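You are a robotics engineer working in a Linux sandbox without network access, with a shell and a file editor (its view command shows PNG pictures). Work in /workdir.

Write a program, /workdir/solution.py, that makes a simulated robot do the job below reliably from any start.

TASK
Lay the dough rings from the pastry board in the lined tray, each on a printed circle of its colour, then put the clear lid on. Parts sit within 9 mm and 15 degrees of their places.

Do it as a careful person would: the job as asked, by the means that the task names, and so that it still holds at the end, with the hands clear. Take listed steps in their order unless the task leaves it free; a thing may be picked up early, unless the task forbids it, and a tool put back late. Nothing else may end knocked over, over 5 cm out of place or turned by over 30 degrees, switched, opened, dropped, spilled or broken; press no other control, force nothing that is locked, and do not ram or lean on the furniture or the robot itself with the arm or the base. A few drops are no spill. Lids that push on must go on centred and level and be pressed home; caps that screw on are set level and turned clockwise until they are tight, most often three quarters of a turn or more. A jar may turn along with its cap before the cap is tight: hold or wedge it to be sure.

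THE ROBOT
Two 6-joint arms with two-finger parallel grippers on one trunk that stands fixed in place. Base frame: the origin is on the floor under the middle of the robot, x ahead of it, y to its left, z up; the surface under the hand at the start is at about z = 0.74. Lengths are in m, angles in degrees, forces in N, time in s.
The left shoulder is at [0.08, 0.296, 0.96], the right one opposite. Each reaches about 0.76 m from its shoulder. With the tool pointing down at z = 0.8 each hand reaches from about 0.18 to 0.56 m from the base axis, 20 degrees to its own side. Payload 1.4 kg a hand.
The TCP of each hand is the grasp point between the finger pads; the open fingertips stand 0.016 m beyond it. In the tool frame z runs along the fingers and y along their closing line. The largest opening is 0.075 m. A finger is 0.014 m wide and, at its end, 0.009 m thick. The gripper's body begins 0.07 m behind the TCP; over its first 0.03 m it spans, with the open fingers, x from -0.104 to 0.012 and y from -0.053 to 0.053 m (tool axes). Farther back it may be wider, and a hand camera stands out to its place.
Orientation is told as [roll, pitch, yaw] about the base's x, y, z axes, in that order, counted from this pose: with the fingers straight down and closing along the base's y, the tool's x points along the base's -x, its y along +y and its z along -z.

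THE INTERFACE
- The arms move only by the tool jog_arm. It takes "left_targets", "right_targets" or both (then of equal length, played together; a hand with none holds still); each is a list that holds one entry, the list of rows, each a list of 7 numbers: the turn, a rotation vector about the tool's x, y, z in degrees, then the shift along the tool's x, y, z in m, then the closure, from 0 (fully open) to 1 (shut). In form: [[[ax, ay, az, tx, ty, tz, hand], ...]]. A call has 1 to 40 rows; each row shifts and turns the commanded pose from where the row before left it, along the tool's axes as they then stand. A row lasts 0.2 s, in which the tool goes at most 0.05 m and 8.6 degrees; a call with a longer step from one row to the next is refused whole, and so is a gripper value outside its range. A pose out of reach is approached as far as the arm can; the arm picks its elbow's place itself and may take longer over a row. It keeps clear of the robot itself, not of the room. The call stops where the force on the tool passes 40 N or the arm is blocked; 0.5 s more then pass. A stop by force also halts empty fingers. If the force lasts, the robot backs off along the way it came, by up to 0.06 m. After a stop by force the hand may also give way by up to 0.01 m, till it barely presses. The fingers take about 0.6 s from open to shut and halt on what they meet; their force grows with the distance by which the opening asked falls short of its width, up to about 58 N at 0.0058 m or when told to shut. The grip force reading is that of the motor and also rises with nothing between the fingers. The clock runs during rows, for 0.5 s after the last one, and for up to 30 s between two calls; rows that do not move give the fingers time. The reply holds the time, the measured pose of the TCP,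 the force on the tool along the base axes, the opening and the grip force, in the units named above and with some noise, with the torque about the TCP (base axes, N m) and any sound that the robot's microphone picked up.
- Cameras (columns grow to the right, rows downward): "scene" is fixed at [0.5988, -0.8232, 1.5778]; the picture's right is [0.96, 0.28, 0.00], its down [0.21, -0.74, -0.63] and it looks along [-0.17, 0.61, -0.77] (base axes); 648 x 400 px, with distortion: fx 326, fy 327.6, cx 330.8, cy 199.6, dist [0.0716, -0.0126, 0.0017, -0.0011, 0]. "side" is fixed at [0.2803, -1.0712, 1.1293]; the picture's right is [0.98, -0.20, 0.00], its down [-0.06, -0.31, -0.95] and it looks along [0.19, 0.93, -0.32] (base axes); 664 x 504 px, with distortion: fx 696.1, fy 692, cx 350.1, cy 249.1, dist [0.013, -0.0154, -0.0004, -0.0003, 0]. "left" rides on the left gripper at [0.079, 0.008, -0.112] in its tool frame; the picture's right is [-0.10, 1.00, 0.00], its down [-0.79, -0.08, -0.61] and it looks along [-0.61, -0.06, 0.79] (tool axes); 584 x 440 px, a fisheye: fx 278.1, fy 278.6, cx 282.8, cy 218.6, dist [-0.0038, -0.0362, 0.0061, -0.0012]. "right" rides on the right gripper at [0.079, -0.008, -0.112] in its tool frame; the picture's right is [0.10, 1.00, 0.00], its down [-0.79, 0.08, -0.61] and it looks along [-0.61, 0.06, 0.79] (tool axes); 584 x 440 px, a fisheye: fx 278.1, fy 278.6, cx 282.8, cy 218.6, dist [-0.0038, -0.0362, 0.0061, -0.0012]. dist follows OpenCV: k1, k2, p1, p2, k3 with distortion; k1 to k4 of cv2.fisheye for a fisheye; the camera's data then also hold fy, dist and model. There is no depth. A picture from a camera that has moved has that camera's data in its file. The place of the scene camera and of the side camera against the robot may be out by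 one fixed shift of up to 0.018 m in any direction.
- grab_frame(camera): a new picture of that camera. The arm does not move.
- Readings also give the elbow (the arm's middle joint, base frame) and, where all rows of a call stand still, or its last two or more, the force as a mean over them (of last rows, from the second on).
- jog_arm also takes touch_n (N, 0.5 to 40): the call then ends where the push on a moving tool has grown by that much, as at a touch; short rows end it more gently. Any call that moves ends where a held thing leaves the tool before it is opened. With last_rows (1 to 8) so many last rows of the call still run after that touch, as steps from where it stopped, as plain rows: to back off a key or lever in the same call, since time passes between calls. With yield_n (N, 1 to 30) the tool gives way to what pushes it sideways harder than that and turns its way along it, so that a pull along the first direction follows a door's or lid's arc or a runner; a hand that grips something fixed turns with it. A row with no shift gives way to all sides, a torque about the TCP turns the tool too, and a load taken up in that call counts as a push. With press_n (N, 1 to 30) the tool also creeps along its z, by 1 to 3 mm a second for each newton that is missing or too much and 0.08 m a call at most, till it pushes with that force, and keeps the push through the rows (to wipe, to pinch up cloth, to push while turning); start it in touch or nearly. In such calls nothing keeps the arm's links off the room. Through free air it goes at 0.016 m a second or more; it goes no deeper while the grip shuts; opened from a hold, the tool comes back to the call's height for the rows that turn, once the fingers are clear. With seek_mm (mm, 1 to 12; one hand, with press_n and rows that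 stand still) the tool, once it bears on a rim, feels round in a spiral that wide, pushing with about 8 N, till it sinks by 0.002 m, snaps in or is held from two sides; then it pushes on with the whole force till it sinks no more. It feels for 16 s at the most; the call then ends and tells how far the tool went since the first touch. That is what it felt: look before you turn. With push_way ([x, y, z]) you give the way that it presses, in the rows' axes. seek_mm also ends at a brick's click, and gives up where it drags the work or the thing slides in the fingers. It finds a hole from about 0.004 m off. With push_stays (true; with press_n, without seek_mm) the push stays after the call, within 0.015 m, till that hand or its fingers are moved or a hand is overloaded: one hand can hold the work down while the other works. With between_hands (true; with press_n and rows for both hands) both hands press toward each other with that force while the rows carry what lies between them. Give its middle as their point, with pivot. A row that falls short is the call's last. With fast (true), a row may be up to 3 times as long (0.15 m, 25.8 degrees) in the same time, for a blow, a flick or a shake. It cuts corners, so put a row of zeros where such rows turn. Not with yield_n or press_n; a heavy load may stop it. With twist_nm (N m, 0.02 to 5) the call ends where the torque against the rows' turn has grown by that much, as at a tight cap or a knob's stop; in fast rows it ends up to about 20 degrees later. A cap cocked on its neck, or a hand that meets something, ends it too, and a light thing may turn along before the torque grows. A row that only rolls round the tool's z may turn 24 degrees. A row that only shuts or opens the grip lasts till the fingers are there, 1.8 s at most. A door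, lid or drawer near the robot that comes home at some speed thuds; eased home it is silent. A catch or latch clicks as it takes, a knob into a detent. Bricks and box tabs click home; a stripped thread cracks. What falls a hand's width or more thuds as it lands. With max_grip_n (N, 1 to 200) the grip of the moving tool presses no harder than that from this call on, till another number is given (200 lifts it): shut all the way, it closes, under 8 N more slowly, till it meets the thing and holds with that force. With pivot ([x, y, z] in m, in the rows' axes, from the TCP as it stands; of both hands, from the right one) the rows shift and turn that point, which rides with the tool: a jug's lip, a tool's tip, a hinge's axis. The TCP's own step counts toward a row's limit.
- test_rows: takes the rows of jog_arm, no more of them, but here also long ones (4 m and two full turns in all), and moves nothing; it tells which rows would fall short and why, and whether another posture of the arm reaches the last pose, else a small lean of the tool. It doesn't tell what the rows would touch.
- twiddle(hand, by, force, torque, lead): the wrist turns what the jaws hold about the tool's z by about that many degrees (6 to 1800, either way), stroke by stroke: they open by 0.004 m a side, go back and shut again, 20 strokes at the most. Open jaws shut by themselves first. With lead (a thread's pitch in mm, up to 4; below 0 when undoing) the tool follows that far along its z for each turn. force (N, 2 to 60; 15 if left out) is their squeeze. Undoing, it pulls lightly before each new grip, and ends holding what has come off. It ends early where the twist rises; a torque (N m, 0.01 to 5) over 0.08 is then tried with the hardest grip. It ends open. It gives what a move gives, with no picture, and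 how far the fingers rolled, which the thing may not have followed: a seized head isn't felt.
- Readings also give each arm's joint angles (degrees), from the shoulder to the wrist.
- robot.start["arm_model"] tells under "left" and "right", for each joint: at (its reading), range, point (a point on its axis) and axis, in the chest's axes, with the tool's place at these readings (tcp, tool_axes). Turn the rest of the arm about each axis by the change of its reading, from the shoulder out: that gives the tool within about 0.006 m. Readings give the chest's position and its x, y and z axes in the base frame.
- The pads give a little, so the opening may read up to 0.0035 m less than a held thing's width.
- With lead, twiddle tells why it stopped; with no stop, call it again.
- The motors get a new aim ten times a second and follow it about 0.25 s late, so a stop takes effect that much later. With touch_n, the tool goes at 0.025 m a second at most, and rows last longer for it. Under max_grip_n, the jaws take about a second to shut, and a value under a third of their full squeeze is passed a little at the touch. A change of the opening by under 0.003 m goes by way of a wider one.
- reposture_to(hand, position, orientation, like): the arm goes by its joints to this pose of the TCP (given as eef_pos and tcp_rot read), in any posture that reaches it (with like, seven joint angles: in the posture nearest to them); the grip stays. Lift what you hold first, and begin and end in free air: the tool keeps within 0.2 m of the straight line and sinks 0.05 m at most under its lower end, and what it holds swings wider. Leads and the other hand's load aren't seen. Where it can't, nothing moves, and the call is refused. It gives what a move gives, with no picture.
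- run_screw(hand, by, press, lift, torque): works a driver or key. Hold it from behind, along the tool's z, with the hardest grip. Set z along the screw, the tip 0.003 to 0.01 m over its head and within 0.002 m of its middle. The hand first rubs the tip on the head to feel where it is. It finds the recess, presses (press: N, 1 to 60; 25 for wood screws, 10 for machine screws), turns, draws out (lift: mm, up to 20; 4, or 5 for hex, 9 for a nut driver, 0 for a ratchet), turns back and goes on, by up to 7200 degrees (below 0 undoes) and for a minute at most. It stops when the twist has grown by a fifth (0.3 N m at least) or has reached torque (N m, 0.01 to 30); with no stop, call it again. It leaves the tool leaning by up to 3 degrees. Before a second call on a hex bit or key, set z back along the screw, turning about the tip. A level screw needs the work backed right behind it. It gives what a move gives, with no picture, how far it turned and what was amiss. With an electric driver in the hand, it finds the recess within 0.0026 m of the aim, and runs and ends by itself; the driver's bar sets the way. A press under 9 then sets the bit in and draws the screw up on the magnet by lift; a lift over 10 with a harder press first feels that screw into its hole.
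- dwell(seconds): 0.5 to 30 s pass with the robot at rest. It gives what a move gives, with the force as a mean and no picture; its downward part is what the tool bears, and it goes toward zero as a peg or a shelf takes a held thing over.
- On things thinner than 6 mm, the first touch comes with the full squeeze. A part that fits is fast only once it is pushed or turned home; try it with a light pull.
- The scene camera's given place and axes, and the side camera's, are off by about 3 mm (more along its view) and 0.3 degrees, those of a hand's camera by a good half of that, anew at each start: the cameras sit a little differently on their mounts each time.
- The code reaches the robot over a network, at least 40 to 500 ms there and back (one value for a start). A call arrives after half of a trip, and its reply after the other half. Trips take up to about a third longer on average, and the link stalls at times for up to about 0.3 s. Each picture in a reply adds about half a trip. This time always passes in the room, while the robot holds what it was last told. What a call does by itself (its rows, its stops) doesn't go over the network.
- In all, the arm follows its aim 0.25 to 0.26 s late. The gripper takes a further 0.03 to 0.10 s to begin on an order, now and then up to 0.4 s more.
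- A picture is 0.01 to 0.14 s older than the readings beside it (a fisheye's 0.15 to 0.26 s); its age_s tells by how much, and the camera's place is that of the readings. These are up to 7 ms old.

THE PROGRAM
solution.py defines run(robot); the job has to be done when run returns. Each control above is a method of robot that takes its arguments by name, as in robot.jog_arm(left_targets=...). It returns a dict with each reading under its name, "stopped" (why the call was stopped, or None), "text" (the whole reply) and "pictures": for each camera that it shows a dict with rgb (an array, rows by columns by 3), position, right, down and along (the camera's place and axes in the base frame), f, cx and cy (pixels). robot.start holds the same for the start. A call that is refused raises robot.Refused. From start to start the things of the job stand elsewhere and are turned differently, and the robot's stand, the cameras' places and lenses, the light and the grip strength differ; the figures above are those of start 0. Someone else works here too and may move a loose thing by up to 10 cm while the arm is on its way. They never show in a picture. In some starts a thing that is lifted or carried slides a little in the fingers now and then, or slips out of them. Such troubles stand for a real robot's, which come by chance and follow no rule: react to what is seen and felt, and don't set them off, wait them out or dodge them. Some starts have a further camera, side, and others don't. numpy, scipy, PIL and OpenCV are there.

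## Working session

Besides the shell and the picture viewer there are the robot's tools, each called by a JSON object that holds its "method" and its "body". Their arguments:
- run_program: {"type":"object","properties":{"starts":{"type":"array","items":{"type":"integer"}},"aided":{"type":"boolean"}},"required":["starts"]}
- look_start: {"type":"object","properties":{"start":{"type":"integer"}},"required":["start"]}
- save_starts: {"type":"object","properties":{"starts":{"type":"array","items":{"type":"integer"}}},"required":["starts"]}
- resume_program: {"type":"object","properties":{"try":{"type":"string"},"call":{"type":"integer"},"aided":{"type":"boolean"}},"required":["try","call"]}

Start 0 reads:
time_s: 0.0
left_eef_pos: [0.3091, 0.2482, 1.0278]
left_tcp_rot: [0.5, -0.1, -0.2]
left_force: [-0.2, -0.6, -0.7]
left_moment: [0.01, -0.01, 0.02]
left_opening: 0.075
left_grip_force: 0.1
left_joint angles: [10.3, 6.5, 0.0, 86.8, 86.7, 90.5, 10.1]
left_elbow: [0.11, 0.2897, 1.2214]
right_eef_pos: [0.3185, -0.0942, 0.9603]
right_tcp_rot: [0.1, 0.1, 0.8]
right_force: [-0.4, -0.6, -0.2]
right_moment: [0.02, 0.05, 0.02]
right_opening: 0.0748
right_grip_force: 0.1
right_joint angles: [34.3, 20.8, 0.0, 84.3, 74.9, 89.9, 33.5]
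right_elbow: [0.156, -0.2367, 1.2096]
chest position: [-0.0, 0.0, 0.9599]
chest axes: [[1.0, 0.0004, 0.0], [-0.0004, 1.0, 0.0], [0.0, 0.0, 1.0]]
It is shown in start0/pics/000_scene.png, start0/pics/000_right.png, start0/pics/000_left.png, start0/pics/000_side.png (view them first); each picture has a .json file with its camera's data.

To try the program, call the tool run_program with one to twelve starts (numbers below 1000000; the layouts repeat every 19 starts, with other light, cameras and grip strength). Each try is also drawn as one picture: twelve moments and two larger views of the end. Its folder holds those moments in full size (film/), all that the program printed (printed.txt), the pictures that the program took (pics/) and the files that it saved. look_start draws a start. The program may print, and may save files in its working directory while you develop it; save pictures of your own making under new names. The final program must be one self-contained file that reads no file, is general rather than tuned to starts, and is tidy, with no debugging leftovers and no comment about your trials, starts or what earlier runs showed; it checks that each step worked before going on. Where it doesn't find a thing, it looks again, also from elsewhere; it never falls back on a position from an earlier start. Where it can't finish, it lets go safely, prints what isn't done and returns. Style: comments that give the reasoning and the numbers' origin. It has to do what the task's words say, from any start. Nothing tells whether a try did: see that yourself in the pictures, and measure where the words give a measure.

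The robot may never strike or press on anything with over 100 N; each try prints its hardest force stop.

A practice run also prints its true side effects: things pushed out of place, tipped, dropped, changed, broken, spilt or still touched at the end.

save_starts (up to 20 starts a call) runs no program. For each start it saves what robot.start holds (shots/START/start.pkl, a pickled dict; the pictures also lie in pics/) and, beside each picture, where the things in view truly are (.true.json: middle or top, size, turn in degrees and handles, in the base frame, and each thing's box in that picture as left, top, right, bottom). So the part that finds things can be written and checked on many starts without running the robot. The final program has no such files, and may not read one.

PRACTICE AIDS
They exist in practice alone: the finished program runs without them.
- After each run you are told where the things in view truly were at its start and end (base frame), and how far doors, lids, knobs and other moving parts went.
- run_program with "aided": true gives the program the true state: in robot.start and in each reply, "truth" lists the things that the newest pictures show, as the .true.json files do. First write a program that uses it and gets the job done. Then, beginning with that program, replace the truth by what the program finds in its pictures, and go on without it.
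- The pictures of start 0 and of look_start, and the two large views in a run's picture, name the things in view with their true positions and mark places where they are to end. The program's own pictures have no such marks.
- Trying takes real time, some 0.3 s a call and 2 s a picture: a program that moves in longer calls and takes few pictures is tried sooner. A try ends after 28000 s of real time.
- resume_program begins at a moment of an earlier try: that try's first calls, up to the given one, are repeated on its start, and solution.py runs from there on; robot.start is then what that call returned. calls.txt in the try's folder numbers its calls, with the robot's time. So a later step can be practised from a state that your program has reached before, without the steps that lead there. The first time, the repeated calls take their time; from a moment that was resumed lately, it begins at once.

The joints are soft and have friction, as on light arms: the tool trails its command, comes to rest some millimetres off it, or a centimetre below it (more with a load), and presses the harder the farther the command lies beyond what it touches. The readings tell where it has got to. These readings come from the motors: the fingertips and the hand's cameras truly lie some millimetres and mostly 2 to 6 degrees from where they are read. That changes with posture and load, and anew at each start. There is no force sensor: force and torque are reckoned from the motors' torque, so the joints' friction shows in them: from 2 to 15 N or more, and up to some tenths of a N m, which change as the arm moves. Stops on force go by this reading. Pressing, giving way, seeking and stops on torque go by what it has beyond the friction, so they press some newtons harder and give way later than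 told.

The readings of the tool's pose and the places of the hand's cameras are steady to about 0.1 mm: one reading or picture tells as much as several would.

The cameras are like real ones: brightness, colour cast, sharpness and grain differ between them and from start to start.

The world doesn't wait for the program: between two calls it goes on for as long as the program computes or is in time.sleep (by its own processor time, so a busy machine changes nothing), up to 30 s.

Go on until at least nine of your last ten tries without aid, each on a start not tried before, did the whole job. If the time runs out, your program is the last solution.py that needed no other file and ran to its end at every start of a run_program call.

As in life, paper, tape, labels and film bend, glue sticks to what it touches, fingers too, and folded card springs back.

```bash
cd /workdir; ls -laR . | head -60; for f in start0/pics/*.json; do echo $f; cat $f; echo; done; nproc; free -g; python3 -c "import cv2, scipy, numpy; print(cv2.__version__, scipy.__version__, numpy.__version__)"
```

```text
.:
total 16
drwxr-xr-x  4 agent agent 4096 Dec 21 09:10 .
drwxr-xr-x 22 root  root  4096 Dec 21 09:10 ..
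drwxr-xr-x  2 agent agent 4096 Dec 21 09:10 pics
drwxr-xr-x  3 agent agent 4096 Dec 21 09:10 start0

./pics:
total 8
drwxr-xr-x 2 agent agent 4096 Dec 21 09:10 .
drwxr-xr-x 4 agent agent 4096 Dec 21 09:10 ..

./start0:
total 12
drwxr-xr-x 3 agent agent 4096 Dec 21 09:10 .
drwxr-xr-x 4 agent agent 4096 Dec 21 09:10 ..
drwxr-xr-x 2 agent agent 4096 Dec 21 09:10 pics

./start0/pics:
total 1452
drwxr-xr-x 2 agent agent   4096 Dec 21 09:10 .
drwxr-xr-x 3 agent agent   4096 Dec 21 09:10 ..
-rw-r--r-- 1 agent agent    276 Jan  1  1970 000_left.json
-rw-r--r-- 1 agent agent 349149 Jan  1  1970 000_left.png
-rw-r--r-- 1 agent agent    276 Jan  1  1970 000_right.json
-rw-r--r-- 1 agent agent 343405 Jan  1  1970 000_right.png
-rw-r--r-- 1 agent agent    277 Jan  1  1970 000_scene.json
-rw-r--r-- 1 agent agent 365122 Jan  1  1970 000_scene.png
-rw-r--r-- 1 agent agent    278 Jan  1  1970 000_side.json
-rw-r--r-- 1 agent agent 395676 Jan  1  1970 000_side.png
start0/pics/000_left.json
{"position": [0.2293, 0.2562, 1.1409], "right": [0.1009, 0.9949, 0.008], "down": [0.7853, -0.0846, 0.6132], "along": [0.6108, -0.0556, -0.7899], "f": 278.1, "cx": 282.8, "cy": 218.6, "fy": 278.6, "dist": [-0.0038, -0.0362, 0.0061, -0.0012], "model": "fisheye", "age_s": 0.205}
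start0/pics/000_right.json
{"position": [0.2399, -0.1022, 1.0717], "right": [-0.1115, 0.9938, 0.0003], "down": [0.7864, 0.0881, 0.6114], "along": [0.6076, 0.0684, -0.7913], "f": 278.1, "cx": 282.8, "cy": 218.6, "fy": 278.6, "dist": [-0.0038, -0.0362, 0.0061, -0.0012], "model": "fisheye", "age_s": 0.19}
start0/pics/000_scene.json
{"position": [0.5988, -0.8232, 1.5778], "right": [0.9613, 0.2756, 0.0], "down": [0.2133, -0.7439, -0.6334], "along": [-0.1745, 0.6088, -0.7739], "f": 326.0, "cx": 330.8, "cy": 199.6, "fy": 327.6, "dist": [0.0716, -0.0126, 0.0017, -0.0011, 0], "model": "radial", "age_s": 0.123}
start0/pics/000_side.json
{"position": [0.2803, -1.0712, 1.1293], "right": [0.9802, -0.1978, 0.0], "down": [-0.0626, -0.3102, -0.9486], "along": [0.1877, 0.9299, -0.3164], "f": 696.1, "cx": 350.1, "cy": 249.1, "fy": 692.0, "dist": [0.013, -0.0154, -0.0004, -0.0003, 0], "model": "radial", "age_s": 0.124}
2
               total        used        free      shared  buff/cache   available
Mem:               3           0           3           0           0           3
Swap:              0           0           0
4.12.0 1.16.1 2.3.5
```

View /workdir/start0/pics/000_scene.png

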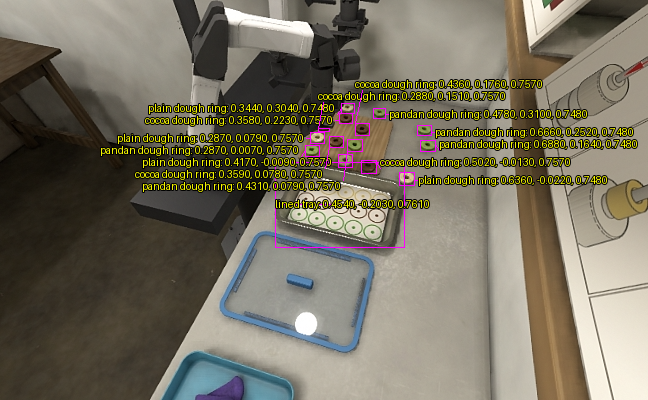

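View /workdir/start0/pics/000_right.png

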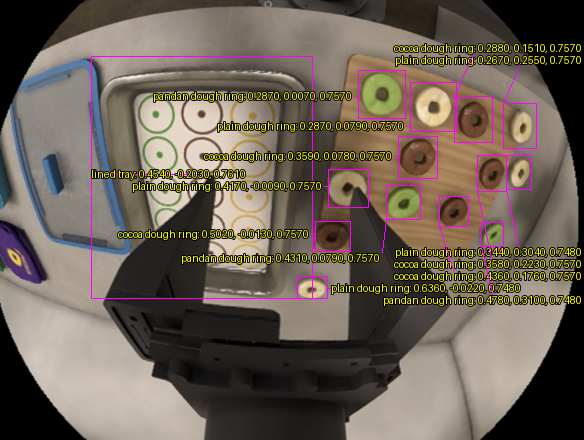

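View /workdir/start0/pics/000_left.png

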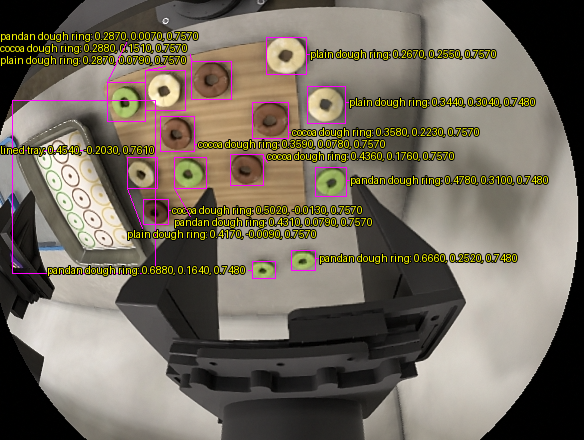

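View /workdir/start0/pics/000_side.png

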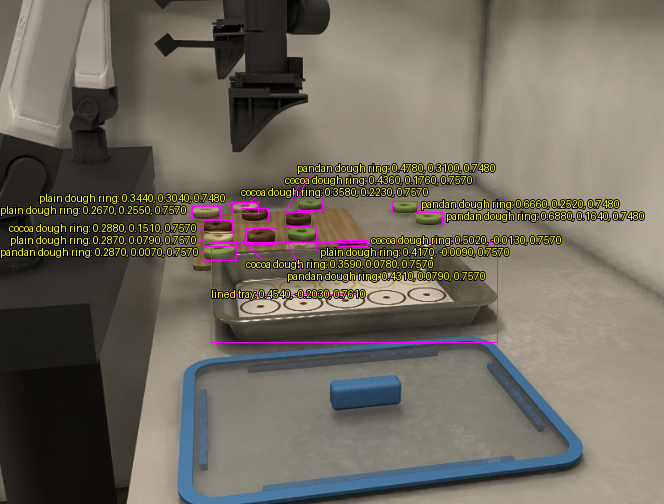

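{"method": "save_starts", "body": {"starts": [0,1,2,3,4,5,6,7,8,9,10,11,12,13,14,15,16,17,18]}}

```text
shots/0: start.pkl, pics/000_scene.true.json, pics/000_right.true.json, pics/000_left.true.json, pics/000_side.true.json
shots/1: start.pkl, pics/000_scene.true.json, pics/000_right.true.json, pics/000_left.true.json, pics/000_side.true.json
shots/2: start.pkl, pics/000_scene.true.json, pics/000_right.true.json, pics/000_left.true.json, pics/000_side.true.json
shots/3: start.pkl, pics/000_scene.true.json, pics/000_right.true.json, pics/000_left.true.json, pics/000_side.true.json
shots/4: start.pkl, pics/000_scene.true.json, pics/000_right.true.json, pics/000_left.true.json, pics/000_side.true.json
shots/5: start.pkl, pics/000_scene.true.json, pics/000_right.true.json, pics/000_left.true.json, pics/000_side.true.json
shots/6: start.pkl, pics/000_scene.true.json, pics/000_right.true.json, pics/000_left.true.json, pics/000_side.true.json
shots/7: start.pkl, pics/000_scene.true.json, pics/000_right.true.json, pics/000_left.true.json, pics/000_side.true.json
shots/8: start.pkl, pics/000_scene.true.json, pics/000_right.true.json, pics/000_left.true.json, pics/000_side.true.json
shots/9: start.pkl, pics/000_scene.true.json, pics/000_right.true.json, pics/000_left.true.json, pics/000_side.true.json
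shots/10: start.pkl, pics/000_scene.true.json, pics/000_right.true.json, pics/000_left.true.json, pics/000_side.true.json
shots/11: start.pkl, pics/000_scene.true.json, pics/000_right.true.json, pics/000_left.true.json, pics/000_side.true.json
shots/12: start.pkl, pics/000_scene.true.json, pics/000_right.true.json, pics/000_left.true.json, pics/000_side.true.json
shots/13: start.pkl, pics/000_scene.true.json, pics/000_right.true.json, pics/000_left.true.json, pics/000_side.true.json
shots/14: start.pkl, pics/000_scene.true.json, pics/000_right.true.json, pics/000_left.true.json, pics/000_side.true.json
shots/15: start.pkl, pics/000_scene.true.json, pics/000_right.true.json, pics/000_left.true.json, pics/000_side.true.json
shots/16: start.pkl, pics/000_scene.true.json, pics/000_right.true.json, pics/000_left.true.json, pics/000_side.true.json
shots/17: start.pkl, pics/000_scene.true.json, pics/000_right.true.json, pics/000_left.true.json, pics/000_side.true.json
shots/18: start.pkl, pics/000_scene.true.json, pics/000_right.true.json, pics/000_left.true.json, pics/000_side.true.json
```

{"method": "look_start", "body": {"start": 1}}

```text
time_s: 0.0
left_eef_pos: [0.3295, 0.2174, 0.9588]
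left_tcp_rot: [0.2, 0.1, -0.3]
left_force: [-0.1, -0.6, 0.6]
left_moment: [-0.02, 0.04, -0.01]
left_opening: 0.0749
left_grip_force: 0.1
left_joint angles: [14.9, 11.6, 0.0, 96.5, 72.0, 90.2, 14.6]
left_elbow: [0.1309, 0.2806, 1.2177]
right_eef_pos: [0.2664, -0.0512, 0.96]
right_tcp_rot: [-0.1, -0.2, 0.9]
right_force: [-0.6, 0.1, 0.4]
right_moment: [-0.01, 0.0, 0.01]
right_opening: 0.075
right_grip_force: 0.0
right_joint angles: [45.0, 18.0, 0.0, 88.3, 73.7, 90.2, 44.1]
right_elbow: [0.1319, -0.2281, 1.2112]
chest position: [0.0, 0.0, 0.96]
chest axes: [[1.0, 0.0, 0.0], [0.0, 1.0, 0.0], [0.0, 0.0, 1.0]]
pictures: runs/002_start1/pics/000_scene.png, runs/002_start1/pics/000_right.png, runs/002_start1/pics/000_left.png, runs/002_start1/pics/000_side.png
```

```bash
cd /workdir; ls shots/0 shots/0/pics; cat shots/0/pics/000_scene.true.json; echo; python3 -c "
import pickle
s=pickle.load(open('shots/0/start.pkl','rb'))
for k,v in s.items():
    if k=='pictures':
        for c,p in v.items(): print(c,{kk:(vv if kk!='rgb' else vv.shape) for kk,vv in p.items()})
    else: print(k,repr(v))
"
```

```text
shots/0:
pics
start.pkl

shots/0/pics:
000_left.json
000_left.png
000_left.true.json
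000_right.json
000_right.png
000_right.true.json
000_scene.json
000_scene.png
000_scene.true.json
000_side.json
000_side.png
000_side.true.json
{"time_s": 0.0, "things": [{"name": "lined tray", "centre": [0.454, -0.203, 0.761], "size": [0.257, 0.358, 0.042], "yaw": -90.0, "tilt": 0, "foot_top_z": [0.74, 0.782], "box": [275, 162, 404, 247]}, {"name": "plain dough ring", "centre": [0.267, 0.255, 0.757], "size": [0.051, 0.052, 0.016], "yaw": -88.0, "tilt": 0, "foot_top_z": [0.749, 0.765]}, {"name": "plain dough ring", "centre": [0.417, -0.009, 0.757], "size": [0.051, 0.052, 0.016], "yaw": 1.0, "tilt": 0, "foot_top_z": [0.749, 0.765], "box": [338, 154, 352, 167]}, {"name": "plain dough ring", "centre": [0.344, 0.304, 0.748], "size": [0.051, 0.052, 0.016], "yaw": 10.0, "tilt": 0, "foot_top_z": [0.74, 0.756], "box": [341, 103, 354, 113]}, {"name": "plain dough ring", "centre": [0.287, 0.079, 0.757], "size": [0.051, 0.052, 0.016], "yaw": -136.0, "tilt": 0, "foot_top_z": [0.749, 0.765], "box": [310, 132, 324, 143]}, {"name": "plain dough ring", "centre": [0.636, -0.022, 0.748], "size": [0.051, 0.052, 0.016], "yaw": 149.0, "tilt": 0, "foot_top_z": [0.74, 0.756], "box": [399, 172, 414, 185]}, {"name": "cocoa dough ring", "centre": [0.358, 0.223, 0.757], "size": [0.051, 0.05, 0.016], "yaw": -2.0, "tilt": 0, "foot_top_z": [0.749, 0.765], "box": [339, 113, 352, 123]}, {"name": "cocoa dough ring", "centre": [0.502, -0.013, 0.757], "size": [0.051, 0.05, 0.016], "yaw": -143.0, "tilt": 0, "foot_top_z": [0.749, 0.765], "box": [361, 160, 376, 173]}, {"name": "cocoa dough ring", "centre": [0.288, 0.151, 0.757], "size": [0.051, 0.05, 0.016], "yaw": 157.0, "tilt": 0, "foot_top_z": [0.749, 0.765], "box": [318, 128, 329, 131]}, {"name": "cocoa dough ring", "centre": [0.359, 0.078, 0.757], "size":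 [0.051, 0.05, 0.016], "yaw": 132.0, "tilt": 0, "foot_top_z": [0.749, 0.765], "box": [329, 136, 343, 147]}, {"name": "cocoa dough ring", "centre": [0.436, 0.176, 0.757], "size": [0.051, 0.05, 0.016], "yaw": -47.0, "tilt": 0, "foot_top_z": [0.749, 0.765], "box": [355, 123, 369, 135]}, {"name": "pandan dough ring", "centre": [0.287, 0.007, 0.757], "size": [0.049, 0.051, 0.015], "yaw": -69.0, "tilt": 0, "foot_top_z": [0.749, 0.764], "box": [305, 145, 319, 156]}, {"name": "pandan dough ring", "centre": [0.478, 0.31, 0.748], "size": [0.049, 0.051, 0.015], "yaw": -128.0, "tilt": 0, "foot_top_z": [0.74, 0.755], "box": [373, 108, 385, 118]}, {"name": "pandan dough ring", "centre": [0.688, 0.164, 0.748], "size": [0.049, 0.051, 0.015], "yaw": 67.0, "tilt": 0, "foot_top_z": [0.74, 0.755], "box": [420, 140, 435, 151]}, {"name": "pandan dough ring", "centre": [0.666, 0.252, 0.748], "size": [0.049, 0.051, 0.015], "yaw": 47.0, "tilt": 0, "foot_top_z": [0.74, 0.755], "box": [417, 125, 431, 135]}, {"name": "pandan dough ring", "centre": [0.431, 0.079, 0.757], "size": [0.049, 0.051, 0.015], "yaw": 40.0, "tilt": 0, "foot_top_z": [0.749, 0.764], "box": [347, 139, 362, 151]}]}
stopped None
text 'time_s: 0.0\nleft_eef_pos: [0.3091, 0.2482, 1.0278]\nleft_tcp_rot: [0.5, -0.1, -0.2]\nleft_force: [-0.2, -0.6, -0.7]\nleft_moment: [0.01, -0.01, 0.02]\nleft_opening: 0.075\nleft_grip_force: 0.1\nleft_joint angles: [10.3, 6.5, 0.0, 86.8, 86.7, 90.5, 10.1]\nleft_elbow: [0.11, 0.2897, 1.2214]\nright_eef_pos: [0.3185, -0.0942, 0.9603]\nright_tcp_rot: [0.1, 0.1, 0.8]\nright_force: [-0.4, -0.6, -0.2]\nright_moment: [0.02, 0.05, 0.02]\nright_opening: 0.0748\nright_grip_force: 0.1\nright_joint angles: [34.3, 20.8, 0.0, 84.3, 74.9, 89.9, 33.5]\nright_elbow: [0.156, -0.2367, 1.2096]\nchest position: [-0.0, 0.0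, 0.9599]\nchest axes: [[1.0, 0.0004, 0.0], [-0.0004, 1.0, 0.0], [0.0, 0.0, 1.0]]'
time_s 0.0
left_eef_pos [0.3091, 0.2482, 1.0278]
left_tcp_rot [0.5, -0.1, -0.2]
left_force [-0.2, -0.6, -0.7]
left_moment [0.01, -0.01, 0.02]
left_opening 0.075
left_grip_force 0.1
left_joint angles [10.3, 6.5, 0.0, 86.8, 86.7, 90.5, 10.1]
left_elbow [0.11, 0.2897, 1.2214]
right_eef_pos [0.3185, -0.0942, 0.9603]
right_tcp_rot [0.1, 0.1, 0.8]
right_force [-0.4, -0.6, -0.2]
right_moment [0.02, 0.05, 0.02]
right_opening 0.0748
right_grip_force 0.1
right_joint angles [34.3, 20.8, 0.0, 84.3, 74.9, 89.9, 33.5]
right_elbow [0.156, -0.2367, 1.2096]
chest position [-0.0, 0.0, 0.9599]
chest axes [[1.0, 0.0004, 0.0], [-0.0004, 1.0, 0.0], [0.0, 0.0, 1.0]]
scene {'position': array([ 0.5988, -0.8232,  1.5778]), 'right': array([0.9613, 0.2756, 0.    ]), 'down': array([ 0.2133, -0.7439, -0.6334]), 'along': array([-0.1745,  0.6088, -0.7739]), 'f': 326.0, 'cx': 330.8, 'cy': 199.6, 'fy': 327.6, 'dist': array([ 0.0716, -0.0126,  0.0017, -0.0011,  0.    ]), 'model': 'radial', 'age_s': 0.123, 'rgb': (400, 648, 3)}
right {'position': array([ 0.2399, -0.1022,  1.0717]), 'right': array([-1.115e-01,  9.938e-01,  3.000e-04]), 'down': array([0.7864, 0.0881, 0.6114]), 'along': array([ 0.6076,  0.0684, -0.7913]), 'f': 278.1, 'cx': 282.8, 'cy': 218.6, 'fy': 278.6, 'dist': array([-0.0038, -0.0362,  0.0061, -0.0012]), 'model': 'fisheye', 'age_s': 0.19, 'rgb': (440, 584, 3)}
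left {'position': array([0.2293, 0.2562, 1.1409]), 'right': array([0.1009, 0.9949, 0.008 ]), 'down': array([ 0.7853, -0.0846,  0.6132]), 'along': array([ 0.6108, -0.0556, -0.7899]), 'f': 278.1, 'cx': 282.8, 'cy': 218.6, 'fy': 278.6, 'dist': array([-0.0038, -0.0362,  0.0061, -0.0012]), 'model': 'fisheye', 'age_s': 0.205, 'rgb': (440, 584, 3)}
side {'position': array([ 0.2803, -1.0712,  1.1293]), 'right': array([ 0.9802, -0.1978,  0.    ]), 'down': array([-0.0626, -0.3102, -0.9486]), 'along': array([ 0.1877,  0.9299, -0.3164]), 'f': 696.1, 'cx': 350.1, 'cy': 249.1, 'fy': 692.0, 'dist': array([ 0.013 , -0.0154, -0.0004, -0.0003,  0.    ]), 'model': 'radial', 'age_s': 0.124, 'rgb': (504, 664, 3)}
arm_model {'left': {'at': [10.35, 6.48, 0.0, 86.82, 86.69, 90.49, 10.12], 'range': [[-148.0, 173.0], [-88.0, 118.0], [0.0, 0.0], [2.0, 175.0], [-88.0, 88.0], [2.0, 178.0], [-118.0, 118.0]], 'point': [[0.06, 0.3, -0.0409], [0.0797, 0.2964, 0.0], [0.0797, 0.2964, 0.0], [0.109, 0.291, 0.2623], [0.353, 0.2465, 0.3081], [0.3919, 0.2394, 0.2342], [0.3531, 0.2468, 0.1988]], 'axis': [[0.0, 0.0, -1.0], [0.1796, 0.9837, 0.0], [0.0, 0.0, 0.0], [0.1796, 0.9837, 0.0], [0.1796, 0.9837, 0.0], [0.9837, -0.1796, 0.0004], [-0.0019, -0.0084, 1.0]], 'slides': [False, False, False, False, False, False, False], 'tcp': [0.3093, 0.2481, 0.0678], 'tool_axes': [[-1.0, 0.0039, -0.0019], [0.0039, 1.0, 0.0084], [0.0019, 0.0084, -1.0]]}, 'right': {'at': [34.28, 20.84, 0.0, 84.33, 74.86, 89.92, 33.49], 'range': [[-148.0, 173.0], [-88.0, 118.0], [0.0, 0.0], [2.0, 175.0], [-88.0, 88.0], [2.0, 178.0], [-118.0, 118.0]], 'point': [[0.06, -0.3, -0.0409], [0.0765, -0.2887, 0.0], [0.0765, -0.2887, 0.0], [0.1541, -0.2358, 0.2467], [0.3625, -0.0938, 0.2405], [0.3951, -0.0716, 0.1665], [0.3624, -0.0938, 0.1312]], 'axis': [[0.0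, 0.0, 1.0], [-0.5632, 0.8263, 0.0], [0.0, 0.0, 0.0], [-0.5632, 0.8263, 0.0], [-0.5632, 0.8263, 0.0], [-0.8263, -0.5632, 0.0004], [-0.0011, 0.0009, -1.0]], 'slides': [False, False, False, False, False, False, False], 'tcp': [0.3183, -0.0943, 0.0003], 'tool_axes': [[-0.9999, -0.0137, 0.0011], [-0.0137, 0.9999, 0.0009], [-0.0011, 0.0009, -1.0]]}}
```

```bash
cd /workdir; mkdir -p dev view; cat > dev/mont.py <<'E'
import pickle, numpy as np, cv2, sys, json
def load(i): return pickle.load(open(f'/workdir/shots/{i}/start.pkl','rb'))
if __name__=='__main__':
    cam=sys.argv[1]; ids=list(map(int,sys.argv[3:]))
    ims=[]
    for i in ids:
        s=load(i)
        im=np.zeros((440,660,3),np.uint8)
        if cam in s['pictures']:
            r=s['pictures'][cam]['rgb']; h,w=r.shape[:2]; k=min(660/w,440/h,1)
            r=cv2.resize(r,None,fx=k,fy=k); im[:r.shape[0],:r.shape[1]]=r
        cv2.putText(im,str(i),(5,25),0,0.9,(255,255,0),2); ims.append(im)
    while len(ims)%3: ims.append(ims[0]*0)
    M=np.vstack([np.hstack(ims[i:i+3]) for i in range(0,len(ims),3)])
    cv2.imwrite(sys.argv[2],M[...,::-1])
E
python3 dev/mont.py scene view/m1.png 0 1 2 3 4 5 6 7 8; python3 dev/mont.py scene view/m2.png 9 10 11 12 13 14 15 16 17 18
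python3 - <<'E'
import json,glob,pickle
for i in range(19):
    s=pickle.load(open(f'/workdir/shots/{i}/start.pkl','rb'))
    th={}
    for f in glob.glob(f'/workdir/shots/{i}/pics/*.true.json'):
        for t in json.load(open(f))['things']:
            th[(t['name'],tuple(t['centre']))]=t
    print('==',i,s['left_eef_pos'],s['right_eef_pos'],s['chest position'],{c:(p['rgb'].shape[:2],p['model'],round(p['f'])) for c,p in s['pictures'].items()})
    rings=[t for t in th.values() if 'ring' in t['name']]
    for t in th.values():
        if 'ring' not in t['name']: print('  ',{k:v for k,v in t.items() if k!='box'})
    zs=sorted(set(t['foot_top_z'][0] for t in rings))
    for z in zs:
        print('   z',z,' '.join(f"{t['name'][:4]}({t['centre'][0]:.2f},{t['centre'][1]:.2f})" for t in rings if t['foot_top_z'][0]==z))
    print('   ',set((t['name'],tuple(t['size'])) for t in rings))
E
```

```text
== 0 [0.3091, 0.2482, 1.0278] [0.3185, -0.0942, 0.9603] [-0.0, 0.0, 0.9599] {'scene': ((400, 648), 'radial', 326), 'right': ((440, 584), 'fisheye', 278), 'left': ((440, 584), 'fisheye', 278), 'side': ((504, 664), 'radial', 696)}
   {'name': 'lined tray', 'centre': [0.454, -0.203, 0.761], 'size': [0.257, 0.358, 0.042], 'yaw': -90.0, 'tilt': 0, 'foot_top_z': [0.74, 0.782]}
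   z 0.74 plai(0.34,0.30) plai(0.64,-0.02) pand(0.48,0.31) pand(0.69,0.16) pand(0.67,0.25)
   z 0.749 plai(0.27,0.26) plai(0.42,-0.01) plai(0.29,0.08) coco(0.36,0.22) coco(0.50,-0.01) coco(0.29,0.15) coco(0.36,0.08) coco(0.44,0.18) pand(0.29,0.01) pand(0.43,0.08)
    {('plain dough ring', (0.051, 0.052, 0.016)), ('cocoa dough ring', (0.051, 0.05, 0.016)), ('pandan dough ring', (0.049, 0.051, 0.015))}
== 1 [0.3295, 0.2174, 0.9588] [0.2664, -0.0512, 0.96] [0.0, 0.0, 0.96] {'scene': ((400, 648), 'radial', 320), 'right': ((440, 584), 'fisheye', 278), 'left': ((440, 584), 'fisheye', 278), 'side': ((504, 664), 'radial', 701)}
   {'name': 'lined tray', 'centre': [0.42, -0.195, 0.761], 'size': [0.257, 0.358, 0.042], 'yaw': -90.0, 'tilt': 0, 'foot_top_z': [0.74, 0.782]}
   z 0.74 plai(0.26,0.32) plai(0.49,0.35) plai(0.74,0.14) pand(0.63,0.09) pand(0.38,0.34)
   z 0.749 plai(0.54,-0.02) plai(0.29,0.08) coco(0.36,0.22) coco(0.43,-0.03) coco(0.29,0.15) coco(0.36,0.08) coco(0.48,0.23) pand(0.29,0.01) pand(0.49,0.14) pand(0.46,0.06)
    {('plain dough ring', (0.051, 0.052, 0.016)), ('cocoa dough ring', (0.051, 0.05, 0.016)), ('pandan dough ring', (0.049, 0.051, 0.015))}
== 2 [0.2917, 0.265, 1.0138] [0.2694, -0.0292, 0.986] [-0.0001, -0.0001, 0.96] {'scene': ((400, 648), 'radial', 379), 'right': ((440, 584), 'fisheye', 278), 'left': ((440, 584), 'fisheye', 278), 'side': ((504, 664), 'radial', 701)}
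   {'name': 'lined tray', 'centre': [0.53, -0.103, 0.761], 'size': [0.257, 0.358, 0.042], 'yaw': -92.0, 'tilt': 0, 'foot_top_z': [0.74, 0.782]}
   z 0.737 plai(0.66,0.14)
   z 0.74 coco(0.49,0.44) coco(0.70,0.35) pand(0.57,0.43) pand(0.40,0.47)
   z 0.749 plai(0.39,0.32) plai(0.46,0.11) plai(0.53,0.25) plai(0.39,0.18) coco(0.46,0.32) coco(0.54,0.11) coco(0.39,0.25) pand(0.39,0.11) pand(0.53,0.32) pand(0.64,0.24)
    {('plain dough ring', (0.051, 0.052, 0.016)), ('cocoa dough ring', (0.051, 0.05, 0.016)), ('pandan dough ring', (0.049, 0.051, 0.015))}
== 3 [0.3456, 0.1914, 0.9592] [0.2834, -0.426, 0.9805] [-0.0, 0.0, 0.9599] {'scene': ((400, 648), 'radial', 338), 'right': ((440, 584), 'fisheye', 278), 'left': ((440, 584), 'fisheye', 278), 'side': ((504, 664), 'radial', 623)}
   {'name': 'lined tray', 'centre': [0.509, -0.189, 0.761], 'size': [0.257, 0.358, 0.042], 'yaw': -91.0, 'tilt': 0, 'foot_top_z': [0.74, 0.782]}
   z 0.737 plai(0.61,0.12)
   z 0.74 coco(0.41,0.31) coco(0.74,0.12) coco(0.33,0.30) pand(0.51,0.32) pand(0.66,0.01) pand(0.63,0.31)
   z 0.749 plai(0.34,0.22) plai(0.41,0.01) plai(0.50,0.21) plai(0.34,0.08) coco(0.34,0.15) coco(0.41,0.08) pand(0.34,0.01) pand(0.50,0.01)
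    {('plain dough ring', (0.051, 0.052, 0.016)), ('cocoa dough ring', (0.051, 0.05, 0.016)), ('pandan dough ring', (0.049, 0.051, 0.015))}
== 4 [0.3437, 0.1962, 0.9592] [0.269, -0.0375, 0.9955] [0.0, 0.0001, 0.96] {'scene': ((400, 648), 'radial', 331), 'right': ((440, 584), 'fisheye', 278), 'left': ((440, 584), 'fisheye', 278), 'side': ((504, 664), 'radial', 701)}
   {'name': 'lined tray', 'centre': [0.484, -0.203, 0.761], 'size': [0.257, 0.358, 0.042], 'yaw': -89.0, 'tilt': 0, 'foot_top_z': [0.74, 0.782]}
   z 0.74 plai(0.52,0.30) plai(0.64,0.03) coco(0.31,0.34) coco(0.65,0.30) pand(0.76,0.04)
   z 0.749 plai(0.30,0.23) plai(0.45,-0.00) plai(0.34,0.08) coco(0.34,0.15) coco(0.46,0.08) coco(0.37,0.25) pand(0.54,0.07) pand(0.48,0.22) pand(0.41,0.15) pand(0.52,0.14)
    {('plain dough ring', (0.051, 0.052, 0.016)), ('cocoa dough ring', (0.051, 0.05, 0.016)), ('pandan dough ring', (0.049, 0.051, 0.015))}
== 5 [0.2836, 0.1764, 1.01] [0.2828, -0.4347, 0.9978] [-0.0002, 0.0001, 0.96] {'scene': ((400, 648), 'radial', 305), 'right': ((440, 584), 'fisheye', 278), 'left': ((440, 584), 'fisheye', 278), 'side': ((504, 664), 'radial', 629)}
   {'name': 'lined tray', 'centre': [0.497, -0.204, 0.761], 'size': [0.257, 0.358, 0.042], 'yaw': -88.0, 'tilt': 0, 'foot_top_z': [0.74, 0.782]}
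   z 0.74 plai(0.33,0.31) plai(0.69,0.04) coco(0.41,0.33) coco(0.61,0.32) pand(0.68,0.15)
   z 0.749 plai(0.41,0.00) plai(0.50,0.11) plai(0.34,0.07) coco(0.41,0.22) coco(0.49,0.00) coco(0.30,0.17) pand(0.34,0.00) pand(0.48,0.22) pand(0.43,0.11) pand(0.57,-0.02)
    {('plain dough ring', (0.051, 0.052, 0.016)), ('cocoa dough ring', (0.051, 0.05, 0.016)), ('pandan dough ring', (0.049, 0.051, 0.015))}
== 6 [0.2537, 0.3439, 0.9595] [0.3114, -0.3631, 0.9756] [-0.0001, 0.0, 0.9601] {'scene': ((400, 648), 'radial', 311), 'right': ((440, 584), 'fisheye', 278), 'left': ((440, 584), 'fisheye', 278), 'side': ((504, 664), 'radial', 645)}
   {'name': 'lined tray', 'centre': [0.52, -0.095, 0.761], 'size': [0.257, 0.358, 0.042], 'yaw': -90.0, 'tilt': 0, 'foot_top_z': [0.74, 0.782]}
   z 0.739 pand(0.34,0.08)
   z 0.74 plai(0.49,0.46) coco(0.63,0.45) coco(0.75,0.09) pand(0.78,0.37) pand(0.71,0.19) pand(0.40,0.46)
   z 0.749 plai(0.39,0.32) plai(0.46,0.11) plai(0.36,0.17) plai(0.54,0.17) coco(0.57,0.08) coco(0.39,0.25) coco(0.46,0.18) pand(0.50,0.28)
    {('plain dough ring', (0.051, 0.052, 0.016)), ('cocoa dough ring', (0.051, 0.05, 0.016)), ('pandan dough ring', (0.049, 0.051, 0.015))}
== 7 [0.3494, 0.1815, 0.9603] [0.3129, -0.1091, 0.9606] [-0.0003, 0.0, 0.9601] {'scene': ((400, 648), 'radial', 386), 'right': ((440, 584), 'fisheye', 278), 'left': ((440, 584), 'fisheye', 278), 'side': ((504, 664), 'radial', 701)}
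   {'name': 'lined tray', 'centre': [0.504, -0.204, 0.761], 'size': [0.257, 0.358, 0.042], 'yaw': -91.0, 'tilt': 0, 'foot_top_z': [0.74, 0.782]}
   z 0.736 coco(0.60,0.24)
   z 0.738 pand(0.28,-0.01)
   z 0.74 plai(0.47,0.35) plai(0.67,0.08) pand(0.30,0.30) pand(0.39,0.34) pand(0.75,-0.07)
   z 0.749 plai(0.57,0.03) plai(0.48,0.15) plai(0.32,0.08) coco(0.41,0.22) coco(0.48,0.01) coco(0.33,0.20) coco(0.41,0.08) pand(0.55,0.15)
    {('plain dough ring', (0.051, 0.052, 0.016)), ('cocoa dough ring', (0.051, 0.05, 0.016)), ('pandan dough ring', (0.049, 0.051, 0.015))}
== 8 [0.3029, 0.2524, 1.0036] [0.2915, -0.412, 0.9562] [-0.0001, -0.0001, 0.9602] {'scene': ((400, 648), 'radial', 322), 'right': ((440, 584), 'fisheye', 278), 'left': ((440, 584), 'fisheye', 278), 'side': ((504, 664), 'radial', 701)}
   {'name': 'lined tray', 'centre': [0.47, -0.195, 0.761], 'size': [0.257, 0.358, 0.042], 'yaw': -90.0, 'tilt': 0, 'foot_top_z': [0.74, 0.782]}
   z 0.739 pand(0.61,0.17)
   z 0.74 coco(0.69,-0.01) coco(0.70,0.11) pand(0.48,0.36) pand(0.40,0.37) pand(0.60,0.35)
   z 0.749 plai(0.34,0.22) plai(0.41,0.01) plai(0.48,0.15) plai(0.34,0.08) plai(0.51,-0.00) coco(0.41,0.22) coco(0.34,0.15) coco(0.41,0.08) pand(0.34,0.01)
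    {('plain dough ring', (0.051, 0.052, 0.016)), ('cocoa dough ring', (0.051, 0.05, 0.016)), ('pandan dough ring', (0.049, 0.051, 0.015))}
== 9 [0.3481, 0.1867, 0.9597] [0.3206, -0.0871, 0.9601] [0.0, 0.0, 0.96] {'scene': ((400, 648), 'radial', 321), 'right': ((440, 584), 'fisheye', 278), 'left': ((440, 584), 'fisheye', 278), 'side': ((504, 664), 'radial', 610)}
   {'name': 'lined tray', 'centre': [0.47, -0.195, 0.761], 'size': [0.257, 0.358, 0.042], 'yaw': -90.0, 'tilt': 0, 'foot_top_z': [0.74, 0.782]}
   z 0.737 coco(0.61,0.27)
   z 0.74 coco(0.42,0.32) pand(0.73,0.16) pand(0.31,0.36) pand(0.69,0.01)
   z 0.749 plai(0.31,0.20) plai(0.41,0.01) plai(0.48,0.15) plai(0.30,0.09) plai(0.59,0.00) coco(0.41,0.22) coco(0.58,0.10) coco(0.41,0.08) pand(0.31,-0.01) pand(0.48,0.22)
    {('plain dough ring', (0.051, 0.052, 0.016)), ('cocoa dough ring', (0.051, 0.05, 0.016)), ('pandan dough ring', (0.049, 0.051, 0.015))}
== 10 [0.339, 0.2023, 0.959] [0.268, -0.0514, 0.9599] [0.0, 0.0002, 0.9601] {'scene': ((400, 648), 'radial', 526), 'right': ((440, 584), 'fisheye', 278), 'left': ((440, 584), 'fisheye', 278), 'side': ((504, 664), 'radial', 701)}
   {'name': 'lined tray', 'centre': [0.374, -0.15, 0.761], 'size': [0.257, 0.358, 0.042], 'yaw': -92.0, 'tilt': 0, 'foot_top_z': [0.74, 0.782]}
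   z 0.74 plai(0.55,0.17) coco(0.52,0.40) pand(0.64,-0.04) pand(0.36,0.37)
   z 0.749 plai(0.20,0.30) plai(0.31,0.06) plai(0.38,0.20) plai(0.24,0.13) coco(0.31,0.27) coco(0.40,0.03) coco(0.24,0.20) coco(0.31,0.13) pand(0.24,0.06) pand(0.45,0.20) pand(0.38,0.13)
    {('plain dough ring', (0.051, 0.052, 0.016)), ('cocoa dough ring', (0.051, 0.05, 0.016)), ('pandan dough ring', (0.049, 0.051, 0.015))}
== 11 [0.3606, 0.2918, 0.9602] [0.2706, -0.0085, 0.9601] [-0.0, -0.0, 0.9601] {'scene': ((400, 648), 'radial', 316), 'right': ((440, 584), 'fisheye', 278), 'left': ((440, 584), 'fisheye', 278), 'side': ((504, 664), 'radial', 701)}
   {'name': 'lined tray', 'centre': [0.52, -0.095, 0.761], 'size': [0.257, 0.358, 0.042], 'yaw': -90.0, 'tilt': 0, 'foot_top_z': [0.74, 0.782]}
   z 0.736 plai(0.37,0.37)
   z 0.74 plai(0.65,0.43) plai(0.78,0.10) coco(0.56,0.43) pand(0.76,0.29)
   z 0.749 plai(0.49,0.08) plai(0.39,0.18) coco(0.46,0.32) coco(0.61,0.09) coco(0.39,0.25) coco(0.46,0.18) pand(0.39,0.11) pand(0.60,0.18) pand(0.46,0.25) pand(0.53,0.26)
    {('plain dough ring', (0.051, 0.052, 0.016)), ('cocoa dough ring', (0.051, 0.05, 0.016)), ('pandan dough ring', (0.049, 0.051, 0.015))}
== 12 [0.318, 0.2346, 1.0069] [0.2853, -0.4215, 0.9591] [-0.0, -0.0001, 0.96] {'scene': ((400, 648), 'radial', 365), 'right': ((440, 584), 'fisheye', 278), 'left': ((440, 584), 'fisheye', 278), 'side': ((504, 664), 'radial', 701)}
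   {'name': 'lined tray', 'centre': [0.595, -0.208, 0.761], 'size': [0.257, 0.358, 0.042], 'yaw': -91.0, 'tilt': 0, 'foot_top_z': [0.74, 0.782]}
   z 0.74 plai(0.73,0.25) plai(0.59,0.34) coco(0.72,-0.01) pand(0.37,0.34) pand(0.78,0.10)
   z 0.749 plai(0.46,0.01) plai(0.53,0.24) plai(0.57,-0.01) coco(0.46,0.22) coco(0.39,0.15) coco(0.46,0.08) coco(0.60,0.22) pand(0.39,0.01) pand(0.36,0.23) pand(0.53,0.08)
    {('plain dough ring', (0.051, 0.052, 0.016)), ('cocoa dough ring', (0.051, 0.05, 0.016)), ('pandan dough ring', (0.049, 0.051, 0.015))}
== 13 [0.3366, 0.2005, 0.9596] [0.2895, -0.4182, 0.9574] [0.0, 0.0001, 0.9599] {'scene': ((400, 648), 'radial', 432), 'right': ((440, 584), 'fisheye', 278), 'left': ((440, 584), 'fisheye', 278), 'side': ((504, 664), 'radial', 701)}
   {'name': 'lined tray', 'centre': [0.482, -0.197, 0.761], 'size': [0.257, 0.358, 0.042], 'yaw': -90.0, 'tilt': 0, 'foot_top_z': [0.74, 0.782]}
   z 0.74 plai(0.67,0.26) coco(0.76,0.04) coco(0.32,0.34) coco(0.41,0.34) pand(0.55,0.30) pand(0.65,-0.00)
   z 0.749 plai(0.32,0.17) plai(0.48,-0.01) plai(0.43,0.14) plai(0.34,0.08) coco(0.41,0.22) coco(0.57,-0.01) pand(0.34,0.01) pand(0.55,0.15) pand(0.55,0.08)
    {('plain dough ring', (0.051, 0.052, 0.016)), ('cocoa dough ring', (0.051, 0.05, 0.016)), ('pandan dough ring', (0.049, 0.051, 0.015))}
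== 14 [0.3631, 0.2285, 0.9595] [0.3134, -0.1101, 0.9829] [-0.0, -0.0002, 0.9601] {'scene': ((400, 648), 'radial', 366), 'right': ((440, 584), 'fisheye', 278), 'left': ((440, 584), 'fisheye', 278), 'side': ((504, 664), 'radial', 701)}
   {'name': 'lined tray', 'centre': [0.443, -0.196, 0.761], 'size': [0.257, 0.358, 0.042], 'yaw': -89.0, 'tilt': 0, 'foot_top_z': [0.74, 0.782]}
   z 0.739 plai(0.23,0.13)
   z 0.74 plai(0.27,0.34) plai(0.56,0.31) pand(0.38,0.35) pand(0.70,0.05)
   z 0.749 plai(0.36,0.01) plai(0.43,0.15) coco(0.36,0.22) coco(0.43,0.01) coco(0.53,0.05) coco(0.36,0.08) coco(0.50,0.22) pand(0.29,0.01) pand(0.43,0.22) pand(0.50,0.15)
    {('plain dough ring', (0.051, 0.052, 0.016)), ('cocoa dough ring', (0.051, 0.05, 0.016)), ('pandan dough ring', (0.049, 0.051, 0.015))}
== 15 [0.3396, 0.2034, 0.9595] [0.2556, -0.0884, 1.0157] [0.0002, 0.0, 0.9601] {'scene': ((400, 648), 'radial', 348), 'right': ((440, 584), 'fisheye', 278), 'left': ((440, 584), 'fisheye', 278), 'side': ((504, 664), 'radial', 701)}
   {'name': 'lined tray', 'centre': [0.432, -0.204, 0.761], 'size': [0.257, 0.358, 0.042], 'yaw': -88.0, 'tilt': 0, 'foot_top_z': [0.74, 0.782]}
   z 0.739 coco(0.23,0.16)
   z 0.74 plai(0.33,0.35) plai(0.68,0.16) coco(0.61,0.29) pand(0.24,0.31) pand(0.45,0.33) pand(0.68,-0.06)
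   z 0.749 plai(0.36,0.01) plai(0.46,0.10) plai(0.29,0.08) coco(0.36,0.22) coco(0.49,-0.01) coco(0.51,0.19) pand(0.25,-0.01) pand(0.36,0.15)
    {('plain dough ring', (0.051, 0.052, 0.016)), ('cocoa dough ring', (0.051, 0.05, 0.016)), ('pandan dough ring', (0.049, 0.051, 0.015))}
== 16 [0.3318, 0.2145, 0.9593] [0.2664, -0.061, 0.9597] [-0.0002, 0.0, 0.9601] {'scene': ((400, 648), 'radial', 388), 'right': ((440, 584), 'fisheye', 278), 'left': ((440, 584), 'fisheye', 278), 'side': ((504, 664), 'radial', 701)}
   {'name': 'lined tray', 'centre': [0.42, -0.195, 0.761], 'size': [0.257, 0.358, 0.042], 'yaw': -90.0, 'tilt': 0, 'foot_top_z': [0.74, 0.782]}
   z 0.737 plai(0.23,0.24)
   z 0.738 pand(0.23,-0.02)
   z 0.74 coco(0.35,0.35) coco(0.63,0.18) coco(0.66,-0.04) pand(0.47,0.33) pand(0.66,0.32)
   z 0.749 plai(0.34,-0.01) plai(0.43,0.15) plai(0.29,0.08) plai(0.50,0.08) coco(0.29,0.15) coco(0.46,0.25) pand(0.36,0.15) pand(0.43,0.08)
    {('plain dough ring', (0.051, 0.052, 0.016)), ('cocoa dough ring', (0.051, 0.05, 0.016)), ('pandan dough ring', (0.049, 0.051, 0.015))}
== 17 [0.2901, 0.1679, 0.9845] [0.2671, -0.0553, 0.9878] [0.0, 0.0, 0.9599] {'scene': ((400, 648), 'radial', 343), 'right': ((440, 584), 'fisheye', 278), 'left': ((440, 584), 'fisheye', 278), 'side': ((504, 664), 'radial', 701)}
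   {'name': 'lined tray', 'centre': [0.385, -0.182, 0.761], 'size': [0.257, 0.358, 0.042], 'yaw': -85.0, 'tilt': 0, 'foot_top_z': [0.74, 0.782]}
   z 0.736 pand(0.19,0.12)
   z 0.738 coco(0.46,0.32)
   z 0.739 coco(0.19,0.19)
   z 0.74 plai(0.36,0.40) plai(0.27,0.38) pand(0.67,0.04)
   z 0.749 plai(0.24,0.27) plai(0.29,0.04) plai(0.45,0.13) coco(0.31,0.27) coco(0.38,0.06) coco(0.31,0.13) pand(0.42,0.24) pand(0.31,0.20) pand(0.38,0.13)
    {('plain dough ring', (0.051, 0.052, 0.016)), ('cocoa dough ring', (0.051, 0.05, 0.016)), ('pandan dough ring', (0.049, 0.051, 0.015))}
== 18 [0.3053, 0.2489, 0.959] [0.2931, -0.4078, 0.9573] [0.0002, -0.0001, 0.9598] {'scene': ((400, 648), 'radial', 294), 'right': ((440, 584), 'fisheye', 278), 'left': ((440, 584), 'fisheye', 278), 'side': ((504, 664), 'radial', 701)}
   {'name': 'lined tray', 'centre': [0.436, -0.194, 0.761], 'size': [0.257, 0.358, 0.042], 'yaw': -90.0, 'tilt': 0, 'foot_top_z': [0.74, 0.782]}
   z 0.74 plai(0.34,0.31) coco(0.59,0.01) coco(0.25,0.32) pand(0.54,0.33) pand(0.66,0.12)
   z 0.749 plai(0.44,-0.00) plai(0.43,0.15) plai(0.29,0.08) plai(0.50,0.08) coco(0.36,0.22) coco(0.29,0.15) coco(0.50,0.22) pand(0.26,-0.01) pand(0.36,0.15) pand(0.43,0.08)
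    {('plain dough ring', (0.051, 0.052, 0.016)), ('cocoa dough ring', (0.051, 0.05, 0.016)), ('pandan dough ring', (0.049, 0.051, 0.015))}
```

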